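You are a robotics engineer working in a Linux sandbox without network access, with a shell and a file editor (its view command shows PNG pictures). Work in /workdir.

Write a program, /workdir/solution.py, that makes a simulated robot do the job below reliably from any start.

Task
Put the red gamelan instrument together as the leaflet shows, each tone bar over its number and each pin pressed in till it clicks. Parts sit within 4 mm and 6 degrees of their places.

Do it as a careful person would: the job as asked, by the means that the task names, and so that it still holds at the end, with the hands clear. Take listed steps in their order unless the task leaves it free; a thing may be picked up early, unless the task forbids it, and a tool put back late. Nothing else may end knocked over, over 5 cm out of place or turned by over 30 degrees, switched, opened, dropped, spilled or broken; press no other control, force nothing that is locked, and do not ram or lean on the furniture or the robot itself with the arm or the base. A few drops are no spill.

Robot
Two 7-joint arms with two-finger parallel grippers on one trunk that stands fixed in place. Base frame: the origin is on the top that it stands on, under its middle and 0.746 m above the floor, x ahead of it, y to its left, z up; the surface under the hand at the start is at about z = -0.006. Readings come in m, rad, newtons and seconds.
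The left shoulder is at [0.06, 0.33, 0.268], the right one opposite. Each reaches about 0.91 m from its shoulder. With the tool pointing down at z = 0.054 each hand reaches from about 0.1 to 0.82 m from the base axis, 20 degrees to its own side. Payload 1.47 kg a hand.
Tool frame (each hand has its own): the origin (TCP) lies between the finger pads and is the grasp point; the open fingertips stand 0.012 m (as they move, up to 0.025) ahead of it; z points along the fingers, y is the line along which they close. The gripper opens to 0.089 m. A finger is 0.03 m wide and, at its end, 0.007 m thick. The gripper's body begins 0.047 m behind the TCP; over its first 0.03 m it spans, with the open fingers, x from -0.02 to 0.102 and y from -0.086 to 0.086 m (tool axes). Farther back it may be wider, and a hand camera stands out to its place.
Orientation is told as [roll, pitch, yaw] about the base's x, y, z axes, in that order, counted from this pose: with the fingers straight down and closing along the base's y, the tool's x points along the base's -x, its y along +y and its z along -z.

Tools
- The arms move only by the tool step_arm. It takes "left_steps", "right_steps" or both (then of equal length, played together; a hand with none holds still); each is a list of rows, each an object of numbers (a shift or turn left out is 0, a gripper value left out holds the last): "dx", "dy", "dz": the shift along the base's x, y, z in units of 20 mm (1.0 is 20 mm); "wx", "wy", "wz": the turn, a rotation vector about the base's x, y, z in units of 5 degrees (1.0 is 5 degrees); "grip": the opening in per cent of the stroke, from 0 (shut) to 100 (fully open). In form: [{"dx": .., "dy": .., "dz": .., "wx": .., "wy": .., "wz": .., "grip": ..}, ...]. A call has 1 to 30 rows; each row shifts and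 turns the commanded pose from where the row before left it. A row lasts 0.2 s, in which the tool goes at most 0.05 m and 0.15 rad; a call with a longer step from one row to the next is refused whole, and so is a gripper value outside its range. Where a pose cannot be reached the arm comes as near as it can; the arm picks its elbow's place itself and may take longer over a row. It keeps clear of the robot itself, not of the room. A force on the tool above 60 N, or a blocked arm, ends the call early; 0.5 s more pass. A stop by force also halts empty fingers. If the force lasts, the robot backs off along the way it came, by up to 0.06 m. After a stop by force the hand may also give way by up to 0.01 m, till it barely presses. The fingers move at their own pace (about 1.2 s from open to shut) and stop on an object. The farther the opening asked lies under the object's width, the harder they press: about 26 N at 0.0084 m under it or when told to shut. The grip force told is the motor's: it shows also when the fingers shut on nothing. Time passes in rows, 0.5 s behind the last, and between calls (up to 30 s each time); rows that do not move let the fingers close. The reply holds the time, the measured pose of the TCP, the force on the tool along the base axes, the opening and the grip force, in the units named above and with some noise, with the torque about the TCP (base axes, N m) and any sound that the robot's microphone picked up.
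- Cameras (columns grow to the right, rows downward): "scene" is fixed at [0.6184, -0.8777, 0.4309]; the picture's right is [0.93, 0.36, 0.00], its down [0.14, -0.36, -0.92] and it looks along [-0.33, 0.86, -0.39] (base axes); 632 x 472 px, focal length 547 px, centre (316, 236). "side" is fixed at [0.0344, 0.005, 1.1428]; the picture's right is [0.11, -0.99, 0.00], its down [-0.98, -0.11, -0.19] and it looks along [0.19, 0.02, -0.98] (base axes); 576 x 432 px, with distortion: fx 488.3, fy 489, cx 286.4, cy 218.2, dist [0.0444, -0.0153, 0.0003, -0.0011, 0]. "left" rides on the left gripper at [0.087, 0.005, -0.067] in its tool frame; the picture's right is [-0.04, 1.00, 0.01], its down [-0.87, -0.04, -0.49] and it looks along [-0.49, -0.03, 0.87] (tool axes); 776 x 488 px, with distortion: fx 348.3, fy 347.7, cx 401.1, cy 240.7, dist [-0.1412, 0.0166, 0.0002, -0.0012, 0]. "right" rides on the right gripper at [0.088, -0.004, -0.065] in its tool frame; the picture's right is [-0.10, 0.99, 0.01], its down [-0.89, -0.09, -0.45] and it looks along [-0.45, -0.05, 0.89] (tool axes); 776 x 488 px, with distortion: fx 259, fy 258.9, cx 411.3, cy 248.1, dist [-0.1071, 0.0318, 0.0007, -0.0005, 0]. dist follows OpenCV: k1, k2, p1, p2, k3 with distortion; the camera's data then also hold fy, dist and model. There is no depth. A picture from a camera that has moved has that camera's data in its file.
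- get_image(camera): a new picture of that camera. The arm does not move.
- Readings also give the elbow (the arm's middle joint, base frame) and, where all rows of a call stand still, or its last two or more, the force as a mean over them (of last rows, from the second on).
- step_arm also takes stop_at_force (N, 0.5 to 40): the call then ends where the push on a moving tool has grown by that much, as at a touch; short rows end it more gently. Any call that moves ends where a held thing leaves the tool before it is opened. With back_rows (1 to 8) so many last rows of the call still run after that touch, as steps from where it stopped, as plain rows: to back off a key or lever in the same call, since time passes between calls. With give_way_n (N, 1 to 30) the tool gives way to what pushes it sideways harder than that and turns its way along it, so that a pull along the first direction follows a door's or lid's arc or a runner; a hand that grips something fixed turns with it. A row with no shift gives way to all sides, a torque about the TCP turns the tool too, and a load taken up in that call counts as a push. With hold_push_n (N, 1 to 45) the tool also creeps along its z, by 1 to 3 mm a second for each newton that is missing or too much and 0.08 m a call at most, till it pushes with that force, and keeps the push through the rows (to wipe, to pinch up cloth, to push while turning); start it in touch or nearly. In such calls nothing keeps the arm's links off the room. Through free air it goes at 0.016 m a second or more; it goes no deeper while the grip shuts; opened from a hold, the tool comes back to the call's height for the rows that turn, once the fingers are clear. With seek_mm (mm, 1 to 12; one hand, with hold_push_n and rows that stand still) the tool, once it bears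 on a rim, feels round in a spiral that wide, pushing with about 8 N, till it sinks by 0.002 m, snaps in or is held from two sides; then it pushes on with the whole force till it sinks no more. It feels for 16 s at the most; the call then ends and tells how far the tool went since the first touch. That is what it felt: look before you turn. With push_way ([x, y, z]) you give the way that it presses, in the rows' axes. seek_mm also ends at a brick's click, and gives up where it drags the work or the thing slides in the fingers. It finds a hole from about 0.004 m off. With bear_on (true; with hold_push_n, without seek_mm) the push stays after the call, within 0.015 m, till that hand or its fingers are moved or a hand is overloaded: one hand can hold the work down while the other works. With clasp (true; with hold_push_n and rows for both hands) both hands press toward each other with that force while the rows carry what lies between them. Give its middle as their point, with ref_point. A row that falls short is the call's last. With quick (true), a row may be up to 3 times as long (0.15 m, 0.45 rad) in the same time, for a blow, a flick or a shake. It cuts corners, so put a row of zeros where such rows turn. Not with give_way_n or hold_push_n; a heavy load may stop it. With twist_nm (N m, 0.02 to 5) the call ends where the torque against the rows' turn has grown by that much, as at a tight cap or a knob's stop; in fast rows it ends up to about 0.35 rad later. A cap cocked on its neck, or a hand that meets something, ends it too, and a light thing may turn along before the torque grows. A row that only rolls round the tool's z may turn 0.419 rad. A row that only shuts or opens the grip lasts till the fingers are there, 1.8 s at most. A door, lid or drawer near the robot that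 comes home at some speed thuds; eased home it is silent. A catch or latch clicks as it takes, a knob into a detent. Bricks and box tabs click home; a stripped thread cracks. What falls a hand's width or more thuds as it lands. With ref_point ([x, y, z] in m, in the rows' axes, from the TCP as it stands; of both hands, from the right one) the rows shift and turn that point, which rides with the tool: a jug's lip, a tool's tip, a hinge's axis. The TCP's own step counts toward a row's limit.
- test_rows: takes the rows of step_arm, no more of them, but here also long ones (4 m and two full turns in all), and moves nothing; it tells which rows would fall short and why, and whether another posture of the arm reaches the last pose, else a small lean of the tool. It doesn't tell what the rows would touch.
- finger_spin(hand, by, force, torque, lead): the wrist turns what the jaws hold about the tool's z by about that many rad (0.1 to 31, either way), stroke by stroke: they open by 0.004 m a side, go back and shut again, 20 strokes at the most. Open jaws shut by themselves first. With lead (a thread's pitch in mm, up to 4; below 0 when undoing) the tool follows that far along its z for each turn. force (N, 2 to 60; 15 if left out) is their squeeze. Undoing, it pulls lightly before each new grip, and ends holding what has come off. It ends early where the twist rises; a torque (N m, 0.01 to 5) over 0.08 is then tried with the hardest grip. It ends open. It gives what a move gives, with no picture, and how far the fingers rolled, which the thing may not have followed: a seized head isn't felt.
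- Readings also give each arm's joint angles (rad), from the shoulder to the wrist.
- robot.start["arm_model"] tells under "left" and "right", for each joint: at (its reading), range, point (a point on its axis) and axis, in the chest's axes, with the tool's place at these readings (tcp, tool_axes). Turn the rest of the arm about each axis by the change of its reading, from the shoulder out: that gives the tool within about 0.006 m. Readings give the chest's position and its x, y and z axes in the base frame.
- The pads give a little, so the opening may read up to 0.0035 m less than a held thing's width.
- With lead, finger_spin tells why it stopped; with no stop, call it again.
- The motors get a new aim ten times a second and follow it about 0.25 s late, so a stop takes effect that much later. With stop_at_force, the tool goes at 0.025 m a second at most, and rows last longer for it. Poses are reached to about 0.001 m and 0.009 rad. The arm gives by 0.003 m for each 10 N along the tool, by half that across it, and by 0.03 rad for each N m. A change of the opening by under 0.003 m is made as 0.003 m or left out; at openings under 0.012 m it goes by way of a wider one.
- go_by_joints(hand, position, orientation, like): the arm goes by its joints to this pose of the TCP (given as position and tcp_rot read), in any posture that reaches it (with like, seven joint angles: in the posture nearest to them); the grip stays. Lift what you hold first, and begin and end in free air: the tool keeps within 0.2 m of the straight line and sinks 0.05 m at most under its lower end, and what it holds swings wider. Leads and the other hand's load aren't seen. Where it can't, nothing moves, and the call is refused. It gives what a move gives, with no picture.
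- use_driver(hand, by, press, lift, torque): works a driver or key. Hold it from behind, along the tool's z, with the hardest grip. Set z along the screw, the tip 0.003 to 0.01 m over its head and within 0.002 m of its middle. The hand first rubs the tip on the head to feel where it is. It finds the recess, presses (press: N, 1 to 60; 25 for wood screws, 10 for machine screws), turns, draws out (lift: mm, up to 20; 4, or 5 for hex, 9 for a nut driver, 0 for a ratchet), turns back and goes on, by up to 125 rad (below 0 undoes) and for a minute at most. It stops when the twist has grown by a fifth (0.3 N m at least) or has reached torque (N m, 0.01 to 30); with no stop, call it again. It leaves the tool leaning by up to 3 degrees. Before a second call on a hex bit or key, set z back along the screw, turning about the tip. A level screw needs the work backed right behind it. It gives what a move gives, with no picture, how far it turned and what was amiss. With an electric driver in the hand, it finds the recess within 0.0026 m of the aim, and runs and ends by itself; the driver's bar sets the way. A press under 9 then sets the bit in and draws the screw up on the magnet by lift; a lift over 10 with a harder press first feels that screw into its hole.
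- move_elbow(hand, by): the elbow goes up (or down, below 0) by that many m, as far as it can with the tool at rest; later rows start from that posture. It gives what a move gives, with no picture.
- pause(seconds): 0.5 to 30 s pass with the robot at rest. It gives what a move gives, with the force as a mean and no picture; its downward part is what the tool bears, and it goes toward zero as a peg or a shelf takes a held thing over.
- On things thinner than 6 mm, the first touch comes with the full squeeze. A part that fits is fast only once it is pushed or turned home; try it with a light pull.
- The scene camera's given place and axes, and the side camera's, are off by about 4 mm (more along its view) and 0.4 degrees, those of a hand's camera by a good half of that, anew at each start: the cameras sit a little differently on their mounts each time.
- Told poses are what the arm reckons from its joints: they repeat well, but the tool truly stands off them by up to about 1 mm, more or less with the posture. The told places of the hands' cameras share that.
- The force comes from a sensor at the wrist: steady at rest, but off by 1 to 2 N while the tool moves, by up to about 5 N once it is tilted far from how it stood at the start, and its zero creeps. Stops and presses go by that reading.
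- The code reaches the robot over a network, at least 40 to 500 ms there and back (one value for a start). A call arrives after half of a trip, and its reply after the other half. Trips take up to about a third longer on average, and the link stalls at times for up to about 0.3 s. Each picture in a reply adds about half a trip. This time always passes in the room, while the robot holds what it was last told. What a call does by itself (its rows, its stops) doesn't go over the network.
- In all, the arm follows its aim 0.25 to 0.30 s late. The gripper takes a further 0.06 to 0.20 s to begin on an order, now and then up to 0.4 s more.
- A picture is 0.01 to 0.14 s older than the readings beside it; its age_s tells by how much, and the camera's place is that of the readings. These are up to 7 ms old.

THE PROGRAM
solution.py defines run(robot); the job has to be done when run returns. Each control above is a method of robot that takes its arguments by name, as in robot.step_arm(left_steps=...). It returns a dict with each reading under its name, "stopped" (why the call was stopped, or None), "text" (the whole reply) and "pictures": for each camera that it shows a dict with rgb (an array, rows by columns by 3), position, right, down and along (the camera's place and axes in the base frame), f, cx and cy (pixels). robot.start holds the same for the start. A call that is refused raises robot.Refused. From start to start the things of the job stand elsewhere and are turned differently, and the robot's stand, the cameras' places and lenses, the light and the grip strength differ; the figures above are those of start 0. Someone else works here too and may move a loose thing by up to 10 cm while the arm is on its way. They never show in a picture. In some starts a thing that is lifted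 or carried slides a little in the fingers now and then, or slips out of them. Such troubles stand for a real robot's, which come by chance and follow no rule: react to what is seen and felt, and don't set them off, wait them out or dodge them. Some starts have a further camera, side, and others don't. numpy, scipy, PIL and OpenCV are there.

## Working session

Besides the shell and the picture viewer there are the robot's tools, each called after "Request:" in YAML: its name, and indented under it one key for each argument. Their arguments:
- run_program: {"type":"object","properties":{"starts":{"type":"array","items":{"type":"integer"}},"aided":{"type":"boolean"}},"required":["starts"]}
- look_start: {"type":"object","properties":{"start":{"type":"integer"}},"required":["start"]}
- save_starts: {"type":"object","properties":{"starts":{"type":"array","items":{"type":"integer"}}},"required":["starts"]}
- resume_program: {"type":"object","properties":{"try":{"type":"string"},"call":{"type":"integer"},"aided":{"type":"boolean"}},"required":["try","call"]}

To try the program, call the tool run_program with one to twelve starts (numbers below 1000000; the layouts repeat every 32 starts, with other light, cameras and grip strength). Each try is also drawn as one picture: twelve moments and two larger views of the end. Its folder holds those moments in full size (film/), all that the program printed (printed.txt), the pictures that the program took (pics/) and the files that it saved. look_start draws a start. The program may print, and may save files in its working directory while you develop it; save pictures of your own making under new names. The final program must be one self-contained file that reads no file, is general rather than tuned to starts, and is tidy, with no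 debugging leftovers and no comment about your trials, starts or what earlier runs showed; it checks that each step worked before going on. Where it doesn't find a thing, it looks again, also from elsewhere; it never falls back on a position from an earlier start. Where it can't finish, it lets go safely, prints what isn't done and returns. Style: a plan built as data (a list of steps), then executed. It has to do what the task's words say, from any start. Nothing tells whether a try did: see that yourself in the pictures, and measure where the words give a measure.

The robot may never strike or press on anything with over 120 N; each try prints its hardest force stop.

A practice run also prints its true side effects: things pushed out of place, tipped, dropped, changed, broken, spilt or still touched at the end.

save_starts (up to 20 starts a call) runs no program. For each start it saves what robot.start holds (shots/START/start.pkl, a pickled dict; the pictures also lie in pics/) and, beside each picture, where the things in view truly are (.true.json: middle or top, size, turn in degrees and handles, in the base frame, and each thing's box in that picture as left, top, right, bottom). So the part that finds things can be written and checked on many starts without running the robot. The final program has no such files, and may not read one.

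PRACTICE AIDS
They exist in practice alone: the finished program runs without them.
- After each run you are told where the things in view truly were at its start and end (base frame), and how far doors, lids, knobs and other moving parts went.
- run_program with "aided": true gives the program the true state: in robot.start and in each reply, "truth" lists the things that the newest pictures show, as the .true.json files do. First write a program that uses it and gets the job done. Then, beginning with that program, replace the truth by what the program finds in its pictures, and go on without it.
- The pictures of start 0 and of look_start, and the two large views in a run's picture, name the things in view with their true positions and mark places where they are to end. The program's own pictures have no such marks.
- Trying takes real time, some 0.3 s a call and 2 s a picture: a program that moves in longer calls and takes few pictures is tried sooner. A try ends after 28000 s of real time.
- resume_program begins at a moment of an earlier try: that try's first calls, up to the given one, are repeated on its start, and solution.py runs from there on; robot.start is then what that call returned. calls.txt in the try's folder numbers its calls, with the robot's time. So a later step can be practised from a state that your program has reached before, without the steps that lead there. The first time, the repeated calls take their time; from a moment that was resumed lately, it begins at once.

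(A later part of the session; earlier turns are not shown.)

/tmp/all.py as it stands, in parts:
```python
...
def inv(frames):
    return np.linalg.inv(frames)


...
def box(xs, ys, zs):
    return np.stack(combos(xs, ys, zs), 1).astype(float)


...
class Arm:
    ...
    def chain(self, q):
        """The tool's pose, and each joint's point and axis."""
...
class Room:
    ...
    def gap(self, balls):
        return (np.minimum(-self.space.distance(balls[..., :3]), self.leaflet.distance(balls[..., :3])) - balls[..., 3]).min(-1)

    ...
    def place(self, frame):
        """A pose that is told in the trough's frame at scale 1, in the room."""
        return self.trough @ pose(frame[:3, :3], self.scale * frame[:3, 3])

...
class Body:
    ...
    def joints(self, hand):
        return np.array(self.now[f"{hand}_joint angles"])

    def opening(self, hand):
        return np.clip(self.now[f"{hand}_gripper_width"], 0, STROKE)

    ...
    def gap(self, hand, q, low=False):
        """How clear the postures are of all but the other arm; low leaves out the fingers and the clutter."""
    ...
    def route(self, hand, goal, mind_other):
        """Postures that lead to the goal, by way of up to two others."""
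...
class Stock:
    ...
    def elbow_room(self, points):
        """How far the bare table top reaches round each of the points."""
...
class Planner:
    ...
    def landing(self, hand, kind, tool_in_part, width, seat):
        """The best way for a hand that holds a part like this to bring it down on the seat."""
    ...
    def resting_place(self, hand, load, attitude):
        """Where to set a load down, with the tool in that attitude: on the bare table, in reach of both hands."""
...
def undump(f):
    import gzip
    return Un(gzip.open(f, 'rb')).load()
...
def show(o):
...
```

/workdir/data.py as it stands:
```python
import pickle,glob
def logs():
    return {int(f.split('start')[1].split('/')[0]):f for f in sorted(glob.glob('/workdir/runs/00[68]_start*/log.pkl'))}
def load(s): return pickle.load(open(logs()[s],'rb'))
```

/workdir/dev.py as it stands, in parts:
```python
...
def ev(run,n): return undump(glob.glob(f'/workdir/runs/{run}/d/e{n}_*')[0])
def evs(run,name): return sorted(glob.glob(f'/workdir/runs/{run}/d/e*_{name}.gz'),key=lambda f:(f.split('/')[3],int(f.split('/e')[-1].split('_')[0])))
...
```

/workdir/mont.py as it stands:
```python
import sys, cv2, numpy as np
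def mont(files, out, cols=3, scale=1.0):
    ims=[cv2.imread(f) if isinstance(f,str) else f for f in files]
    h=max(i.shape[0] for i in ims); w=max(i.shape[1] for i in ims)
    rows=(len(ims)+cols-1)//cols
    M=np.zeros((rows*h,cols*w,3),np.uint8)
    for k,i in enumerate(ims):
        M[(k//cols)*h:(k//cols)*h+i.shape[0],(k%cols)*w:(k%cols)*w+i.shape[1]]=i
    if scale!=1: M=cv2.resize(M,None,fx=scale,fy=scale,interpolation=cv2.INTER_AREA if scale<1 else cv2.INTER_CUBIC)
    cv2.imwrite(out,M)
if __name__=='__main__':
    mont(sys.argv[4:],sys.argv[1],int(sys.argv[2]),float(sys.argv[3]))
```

View /workdir/v/a.png

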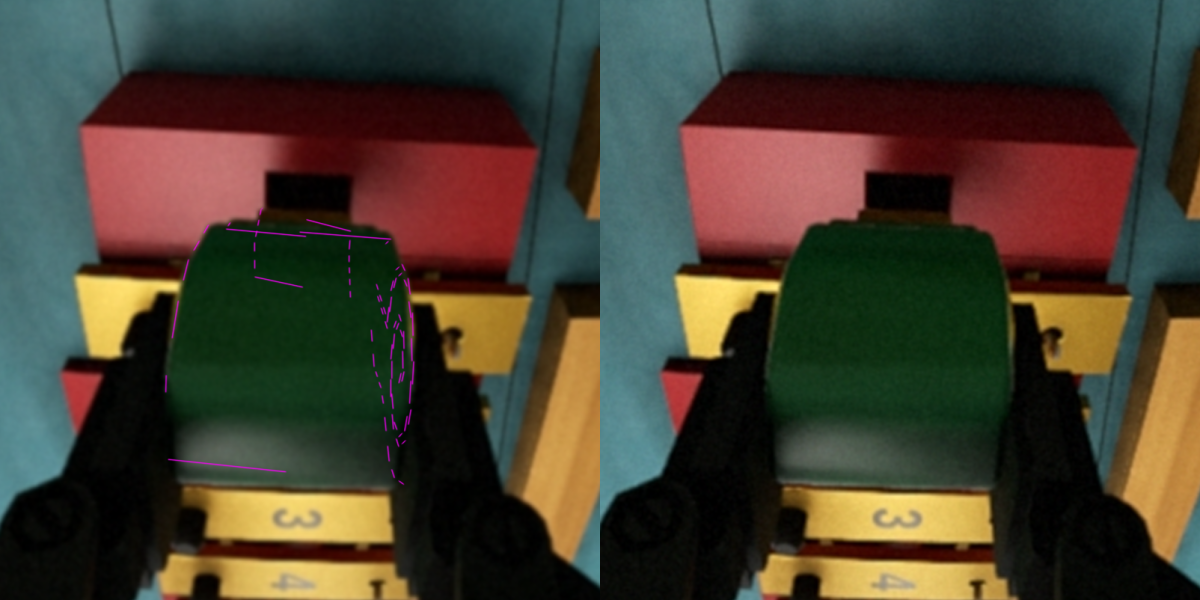

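```bash
cd /workdir && cat > /tmp/x.py <<'E'
from dev import *
c=ev('015_start15',142); job=c['job']; h=c['args'][0]; load=job.body.loads[h]; att=job.attitudes[h]; print(att, load.frame)
steps=np.arange(-0.9,0.9,0.005); cells=box(steps,steps,[0]).reshape(len(steps),len(steps),3)
ims=[]
for r,e in (('015_start15',142),('015_start30',139),('015_start12',65),('015_start0',60)):
    j=ev(r,e)['job']; R=j.stock.elbow_room(cells); ims.append(cv2.applyColorMap(np.clip(R[::-1,::-1][20:220]*2500,0,255).astype(np.uint8),cv2.COLORMAP_JET))
mont(ims,'v/a.png',2,1.6)
print(show(job.planner.resting_place(h,load,att)))
E
./py /tmp/x.py; ./evl 015_start0 455 760 170 | grep -v "seen_near\|HELD"; ./lg 015_start30 272 282
```

```text
[[-0.96  -0.035 -0.277]
 [-0.025  0.999 -0.038]
 [ 0.278 -0.029 -0.96 ]] [[ 0.643 -0.766 -0.     0.035]
 [ 0.     0.     1.    -0.   ]
 [-0.766 -0.643  0.     0.035]
 [ 0.     0.     0.     1.   ]]
Goal(1006.7 lean 16)
[458 916s] >> carry_out e90 press in the pin of b 5 False
[466 929s] take_stock e91 pin 0.07 -> <pin [419 46 13] 0.79> <pin [416 50 2.4] 0.77> <pin [409 60 17] 0.47> <pin [408 8.7 56] 0.44> <pin [409 65 13] 0.39>
[466 929s] choose e92 <pin [419 46 13] 0.79> -> Way(17 left use 2 c 1.2 w 15 o 21)
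[466 929s] choose e93 <pin [416 50 2.4] 0.77> -> Way(9.3 left use 2 c 1.6 w 53 o 65)
[475 956s] >> set_down e95 left
[489 986s] take_stock e96 pin 0.07 -> <pin [270 -259 2.4] 0.90>
[489 986s] choose e97 <pin [270 -259 2.4] 0.90> -> Way(5.8 left use 2 c 1.3 w 53 o 65)
[499 1014s] >> set_down e99 left
[513 1042s] take_stock e100 pin 0.07 -> <pin [435 -133 2.4] 0.86> <pin [411 -110 29] 0.40> <pin [418 -136 22] 0.36>
[513 1042s] choose e101 <pin [435 -133 2.4] 0.86> -> Way(9.6 left use 2 c 0.8 w 16 o 28)
[521 1068s] !! pick_up e102 the fingers did not get hold of the pin
[521 1068s] !! carry_out e90 the fingers did not get hold of the pin
[522 1070s] >> carry_out e103 press in the pin of b 5 True
[529 1078s] follow_trough -> [0.4 -0. -0.2 0. 0. -0. ]
[529 1078s] sits e104 press in the pin of b 5 -> False
[536 1086s] follow_trough -> [-0.1 0.1 0. 0. 0. 0. ]
[536 1086s] sits e105 lay b 5 over its number -> True
[543 1095s] take_stock e106 pin 0.07 -> <pin [403 103 22] 0.45> <pin [402 52 17] 0.37>
[543 1095s] take_stock e107 pin 0.2 -> <pin [427 -135 2.4] 0.56> <pin [429 -135 2.4] 0.55> <pin [410 -84 22] 0.48> <pin [403 103 22] 0.45> <pin [411 -73 58] 0.45> <pin [4
[552 1114s] take_stock e108 pin 0.07 -> <pin [167 25 2.4] 0.94> <pin [146 37 16] 0.35>
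[552 1114s] choose e109 <pin [167 25 2.4] 0.94> -> Way(4.5 right use 2 c 0.3 w 16 o 28)
[561 1136s] >> set_down e111 right
[572 1162s] take_stock e112 pin 0.07 -> <pin [100 -77 2.4] 0.90>
[572 1162s] choose e113 <pin [100 -77 2.4] 0.90> -> Way(2.1 left use 1 c 0.5 w 5 o 17)
[582 1188s] >> hand_over e115 left
[592 1207s] >> insert e116 right press in the pin of b 5
[599 1221s] follow_trough -> [0.4 0.4 -0.3 0. 0. 0. ]
[605 1232s] >> press right press in the pin of b 5
[615 1247s] >> carry_out e117 press in the pin of b 6 False
[621 1252s] take_stock e118 pin 0.07 -> <pin [435 -133 2.4] 0.86> <pin [414 -121 16] 0.46> <pin [432 -135 2.4] 0.44> <pin [407 -77 20] 0.37>
[621 1252s] choose e119 <pin [435 -133 2.4] 0.86> -> Way(9.2 right use 2 c 2.0 w 21 o 33)
[624 1268s] !! pick_up e120 the hand met something above the pin
[624 1268s] !! carry_out e117 the hand met something above the pin
[625 1269s] >> carry_out e121 press in the pin of b 6 True
[631 1275s] follow_trough -> [0.6 -0.4 -0. 0. 0. -0. ]
[631 1275s] sits e122 press in the pin of b 6 -> False
[637 1284s] follow_trough -> [-0.2 -0.1 -0.2 0. 0. -0. ]
[637 1284s] sits e123 lay b 6 over its number -> True
[643 1293s] take_stock e124 pin 0.07 -> <pin [434 -133 2.4] 0.85> <pin [432 -134 2.4] 0.41>
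[643 1293s] choose e125 <pin [434 -133 2.4] 0.85> -> Way(10 right use 2 c 1.2 w 22 o 34)
[646 1307s] !! pick_up e126 the pin is no longer where it was
[646 1307s] !! carry_out e121 the pin is no longer where it was
[647 1309s] >> carry_out e127 press in the pin of b 6 True
[653 1315s] follow_trough -> [0.3 -0.1 0.1 0. 0. 0. ]
[653 1315s] sits e128 press in the pin of b 6 -> False
[659 1322s] follow_trough -> [-0.4 0.2 -0.1 0. 0. -0. ]
[659 1322s] sits e129 lay b 6 over its number -> True
[665 1329s] take_stock e130 pin 0.07 -> <pin [435 -133 2.4] 0.87> <pin [433 -135 2.4] 0.42>
[665 1329s] choose e131 <pin [435 -133 2.4] 0.87> -> Way(10 right use 2 c 1.5 w 16 o 22)
[673 1353s] >> set_down e133 right
[686 1383s] take_stock e134 pin 0.07 -> <pin [298 322 2.4] 0.90>
[686 1383s] choose e135 <pin [298 322 2.4] 0.90> -> Way(1.1 left use 1 c 0.0 w 5 o 17)
[694 1404s] >> hand_over e137 left
[702 1420s] >> insert e138 right press in the pin of b 6
[709 1432s] follow_trough -> [-0.4 -0.1 1. 0. 0. -0.1]
[715 1444s] >> press right press in the pin of b 6
[726 1460s] >> carry_out e139 press in the pin of b 7 False
[732 1466s] take_stock e140 pin 0.07 ->
[739 1476s] take_stock e141 pin 0.07 ->
[745 1485s] take_stock e142 pin 0.07 -> <pin [412 -56 49] 0.37>
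[751 1494s] take_stock e143 pin 0.07 ->
[759 1508s] take_stock e144 pin 0.07 ->
[273 554s] r st [27.5 -66.8 -16.2] p [195.1 -290. 217.7] F [-0.2 -3.2 0.2] w 45.9
[274 554s] take_stock e63 pin 0.07 -> <pin [97.6 -237.6 0.5] 0.93> (1.8s)
[274 554s] choose e64 <pin [97.6 -237.6 0.5] 0.93> -> Way(7.0 right use 2 c 1.2 w 14 o 26) (2.7s)
[274 554s] >> pick_up e65 <pin [97.6 -237.6 0.5] 0.93> Way(7.0 right use 2 c 1.2 w 14 o 26)
[275 564s] r go p [144.8 -244.3 171.5] F [-0.2 -3.7 1.3] w 45.9
[276 565s] r st [0 0 0] p [144.8 -244.4 171.5] F [-0.3 -3.5 1.2] w 26.1
[277 570s] r st [-0.2 0.3 -108.7] sf=6.0 p [144.1 -244.5 63.2] F [-0.5 -3.6 0.9] w 26.1
[279 573s] r st [-32.6 5. -37.5] sf=4.0 p [126.3 -241.5 42.3] F [-0.2 -3.7 1.1] w 26.1
[280 576s] r st [33.2 -4.7 37.1] sf=20 p [159.5 -245.9 79.4] F [-0.1 -3.9 1.3] w 26.1
[280 576s] !! pick_up e65 the fingers did not get hold of the pin
[280 576s] !! carry_out e60 the fingers did not get hold of the pin
[281 577s] r st [0. 0. 91.9] p [158.9 -246. 171.8] F [-0.4 -3.8 1. ] w 26.1
[281 577s] >> carry_out e66 press in the pin of tone bar 1 True
[282 581s] r go p [262.1 68.4 249.6] F [0.3 2.1 -0.1] w 26.1
```

View /workdir/v/a.png

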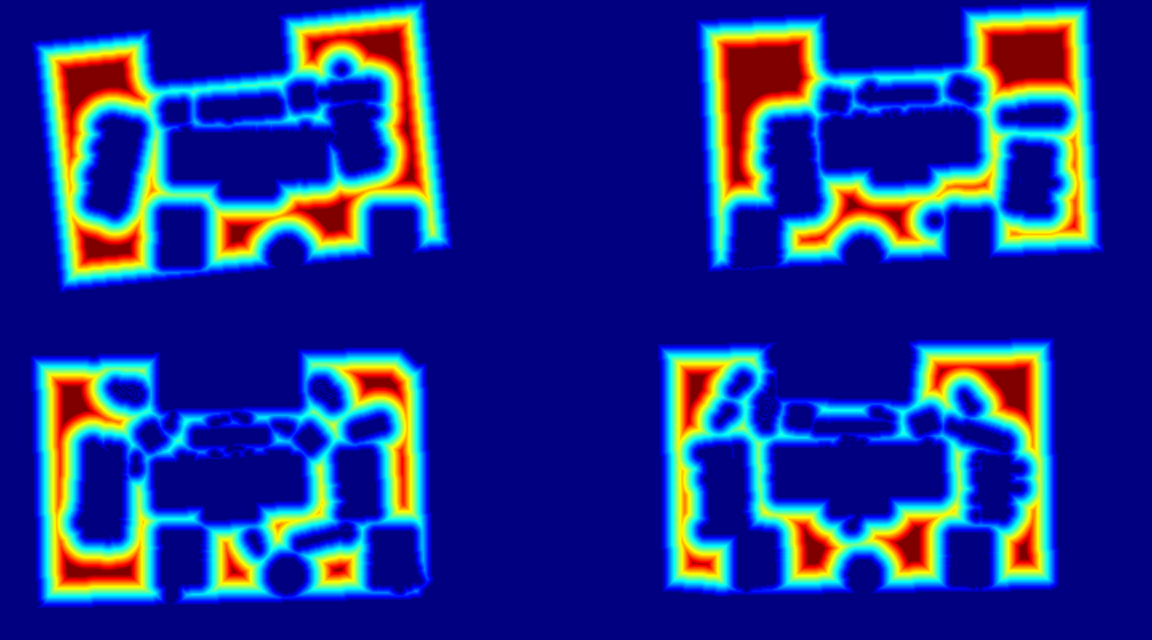

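```bash
cd /workdir && ./py exp/pk.py 015_start0:94 98 102 110 120 126; ./lg 015_start0 514 521;  ./lg 015_start0 622 625
```

```text
015_start0:94 <pin [416.495  50.112   2.442] 0.77> true [(array([416.,  51.,   2.]), -159.0)] table -5.5 sc 1.061 axis [ 0.321 -0.947  0.   ] lean 0.0 tcp [426.689  51.523  18.381]
98 <pin [ 270.191 -259.119    2.442] 0.90> true [(array([ 270., -259.,    2.]), -90.0)] table -5.5 sc 1.061 axis [ 1.    -0.014 -0.   ] lean 0.0 tcp [ 267.937 -264.35    18.381]
102 <pin [ 434.959 -133.76     2.442] 0.86> true [(array([ 435., -133.,    2.]), 101.0)] table -5.5 sc 1.061 axis [0.982 0.191 0.   ] lean 0.0 tcp [ 435.74  -133.608   21.168]
110 <pin [167.747  25.221   2.442] 0.94> true [(array([168.,  26.,   2.]), -86.0)] table -5.5 sc 1.061 axis [-0.832  0.554  0.   ] lean 0.0 tcp [151.194  36.248  21.168]
120 <pin [ 435.028 -133.724    2.442] 0.86> true [(array([ 435., -133.,    2.]), 101.0)] table -5.5 sc 1.061 axis [0.981 0.194 0.   ] lean 14.0 tcp [ 455.638 -128.708   25.777]
126 <pin [ 434.699 -133.506    2.442] 0.85> true [(array([ 435., -133.,    2.]), 101.0)] table -5.5 sc 1.061 axis [ 0.983  0.182 -0.   ] lean 0.0 tcp [ 454.366 -123.239   21.148]
[514 1050s] r go p [215.4 -485.5 560. ] F [0. 0.3 0. ] w 0.0
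[515 1053s] l go p [502.5 302.8 486.9] F [-2.5 -0.6 -0.1] w 61.7
[516 1055s] l go p [436.2 -132.8 186.8] F [-2.1 -0.1 0.3] w 61.7
[517 1058s] l st [0 0 0] p [435.8 -133.7 186.8] F [-2. -0.3 0.6] w 27.6
[518 1063s] l st [-0.1 0.1 -115.6] sf=6.0 p [435.5 -133.6 71.3] F [-2.2 -0.4 0.8] w 27.6
[520 1065s] l st [0.2 -0. -50.1] sf=4.0 p [436.6 -134.7 62.2] F [-2.1 -0.3 0.8] w 27.6 TOUCH
[521 1068s] l st [-0.2 0.1 50. ] sf=20 p [435.7 -133.5 112. ] F [-2.4 0. 0.5] w 27.6
[521 1068s] !! pick_up e102 the fingers did not get hold of the pin
[521 1068s] !! carry_out e90 the fingers did not get hold of the pin
[622 1261s] r go p [458. -140. 186.5] F [0.3 0.3 -0.1] w 0.0
[623 1262s] r st [0 0 0] p [458.1 -140.2 186.4] F [0.2 0.2 -0.1] w 32.9
[624 1268s] r st [-0.1 -0.4 -112.1] sf=6.0 p [458.2 -139.8 84.4] F [0.6 0.3 -0.5] w 32.9 TOUCH
[624 1268s] !! pick_up e120 the hand met something above the pin
[624 1268s] !! carry_out e117 the hand met something above the pin
[625 1269s] r st [0. 0. 102.3] p [458.1 -140.7 187.1] F [0.1 0.3 -0.4] w 32.9
[625 1269s] >> carry_out e121 press in the pin of tone bar 6 True
```

View /workdir/v/a.png

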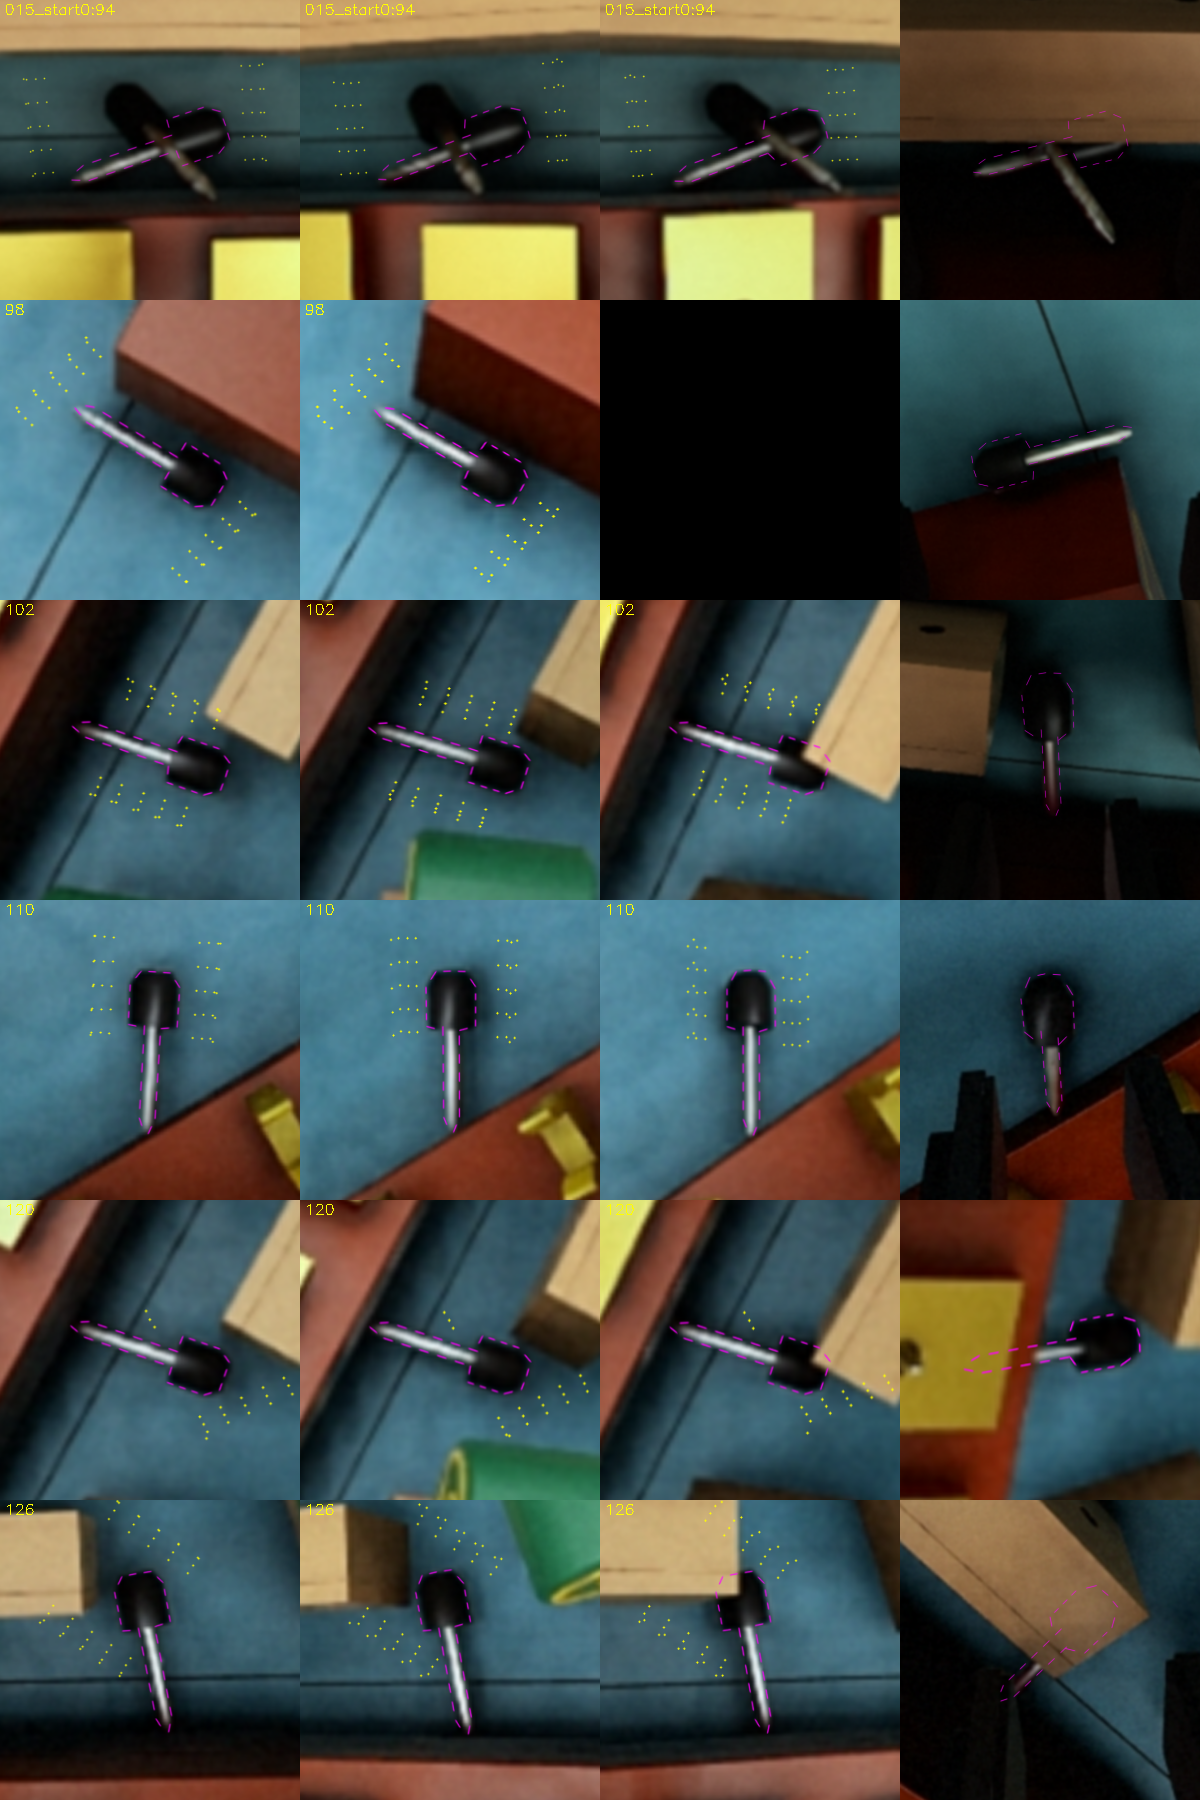

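```bash
cd /workdir && ./lg 015_start30 60 84 200; cat > /tmp/x.py <<'E'
from dev import *
f=[f for f in evs('015_start30','insert')][1]; print(f); c=undump(f); job=c['job']; h,st=c['args']; b=job.body; load=b.loads[h]
g=job.planner.landing(h,load.kind,inv(load.frame),b.opening(h),job.room.place(st.seat)); print(show(g)); print(b.joints(h),g.postures[0])
q=np.linspace(b.joints(h),g.postures[0],21); print(b.gap(h,q)*1e3); way=b.arms[h].chain(q)[0][:,:3,3]; print(way[::4])
ok=0
for i in range(10):
    try: b.route(h,g.postures[0],False); ok+=1
    except NoWay: pass
print(ok)
E
./py /tmp/x.py
```

```text
[60 130s] r st [0 0 0] p [368.8 53.9 73. ] F [-0.3 0.4 0. ] w 45.9
[61 132s] r st [0. -0.2 35. ] sf=20 p [368.7 54. 108.1] F [-0.4 0.1 0. ] w 45.9
[62 134s] r st [0. 0. 63.2] p [368.9 53.6 171.4] F [-0.1 0.2 0.2] w 45.9
[63 134s] follow_trough -> [-0. 0.4 0.1 0. 0. -0. ] (0.0s)
[63 134s] seen_near tone bar 1 -> [-0.6 -0.3 0. -0. -0. -0.2] (0.1s)
[63 134s] sits e11 lay tone bar 1 over its number -> True (0.1s)
[63 134s] >> carry_out e12 lay tone bar 2 over its number False
[64 137s] r go p [426.3 -373.6 495.9] F [0.2 1.7 0.3] w 45.9
[65 139s] r go p [215.4 -486.2 560.2] F [0.1 0.3 0.3] w 45.9
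[66 142s] l go p [188.5 177.5 204. ] F [0.4 0. 0.4] w 88.8
[68 144s] l st [-83.5 -10.9 -28.5] p [105.1 166.8 175.6] F [0. -0.1 0.2] w 88.8
[70 146s] l st [-46.4 -21.6 -9.4] p [58.4 144.5 165.9] F [0.2 -0.1 0.5] w 88.8
[71 146s] take_stock e13 tone bar 2 0.07 -> <tone bar 2 [162.5 197.3 15.5] 0.93> (1.6s)
[71 146s] choose e14 <tone bar 2 [162.5 197.3 15.5] 0.93> -> Way(1.9 right use 0 c 1.0 w 36 o 48) (0.3s)
[71 146s] >> pick_up e15 <tone bar 2 [162.5 197.3 15.5] 0.93> Way(1.9 right use 0 c 1.0 w 36 o 48)
[71 146s] !! pick_up e15 the left arm finds no free way
[71 146s] !! carry_out e12 the left arm finds no free way
[71 146s] >> carry_out e16 lay tone bar 2 over its number True
[72 153s] r go p [356.7 -275.2 424. ] F [-0.6 1.1 0.6] w 45.9
[73 156s] r go p [323. 9.1 250.3] F [0.1 2.1 -0.1] w 45.9
[75 158s] r st [-27.9 -65.5 -29.9] p [295. -56.6 219.9] F [1.1 2.1 -0.5] w 45.9
[77 160s] r st [34.1 -62.7 -10.1] p [328.6 -118.9 209.5] F [1.4 -0.5 -0.5] w 45.9
[78 160s] follow_trough -> [-0. 0.1 -0. 0. 0. 0.1] (0.0s)
[78 160s] seen_near tone bar 2 -> None (0.2s)
[78 160s] sits e17 lay tone bar 2 over its number -> False (0.2s)
[79 166s] r go p [138.3 -127.4 197.1] F [0.5 -1.4 -0.2] w 45.9
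[81 168s] l go p [-82.5 188.8 355.6] F [0.1 0.1 0.4] w 88.8
[82 170s] l go p [188.1 278. 186. ] F [-0.5 0. 0. ] w 88.8
[84 172s] l go p [195.3 328.9 183.5] F [0.1 -0.1 0.5] w 88.8
/workdir/runs/015_start30/d/e22_insert.gz
Goal(1.1 lean 0)
[ 1.292  0.159  0.058  2.016 -0.016  0.976  2.71 ] [ 0.783  0.057  0.     2.146 -0.004  0.935  0.737]
[15.357 17.272 17.338 17.399 17.456 17.509 17.558 17.601 17.64  17.674 17.704 17.727 17.746 17.758 17.765 17.765 17.759 17.747 17.727 17.701 17.667]
[[ 0.171  0.155  0.171]
 [ 0.223  0.134  0.171]
 [ 0.272  0.108  0.171]
 [ 0.317  0.076  0.171]
 [ 0.357  0.04   0.171]
 [ 0.392 -0.     0.171]]
10
```

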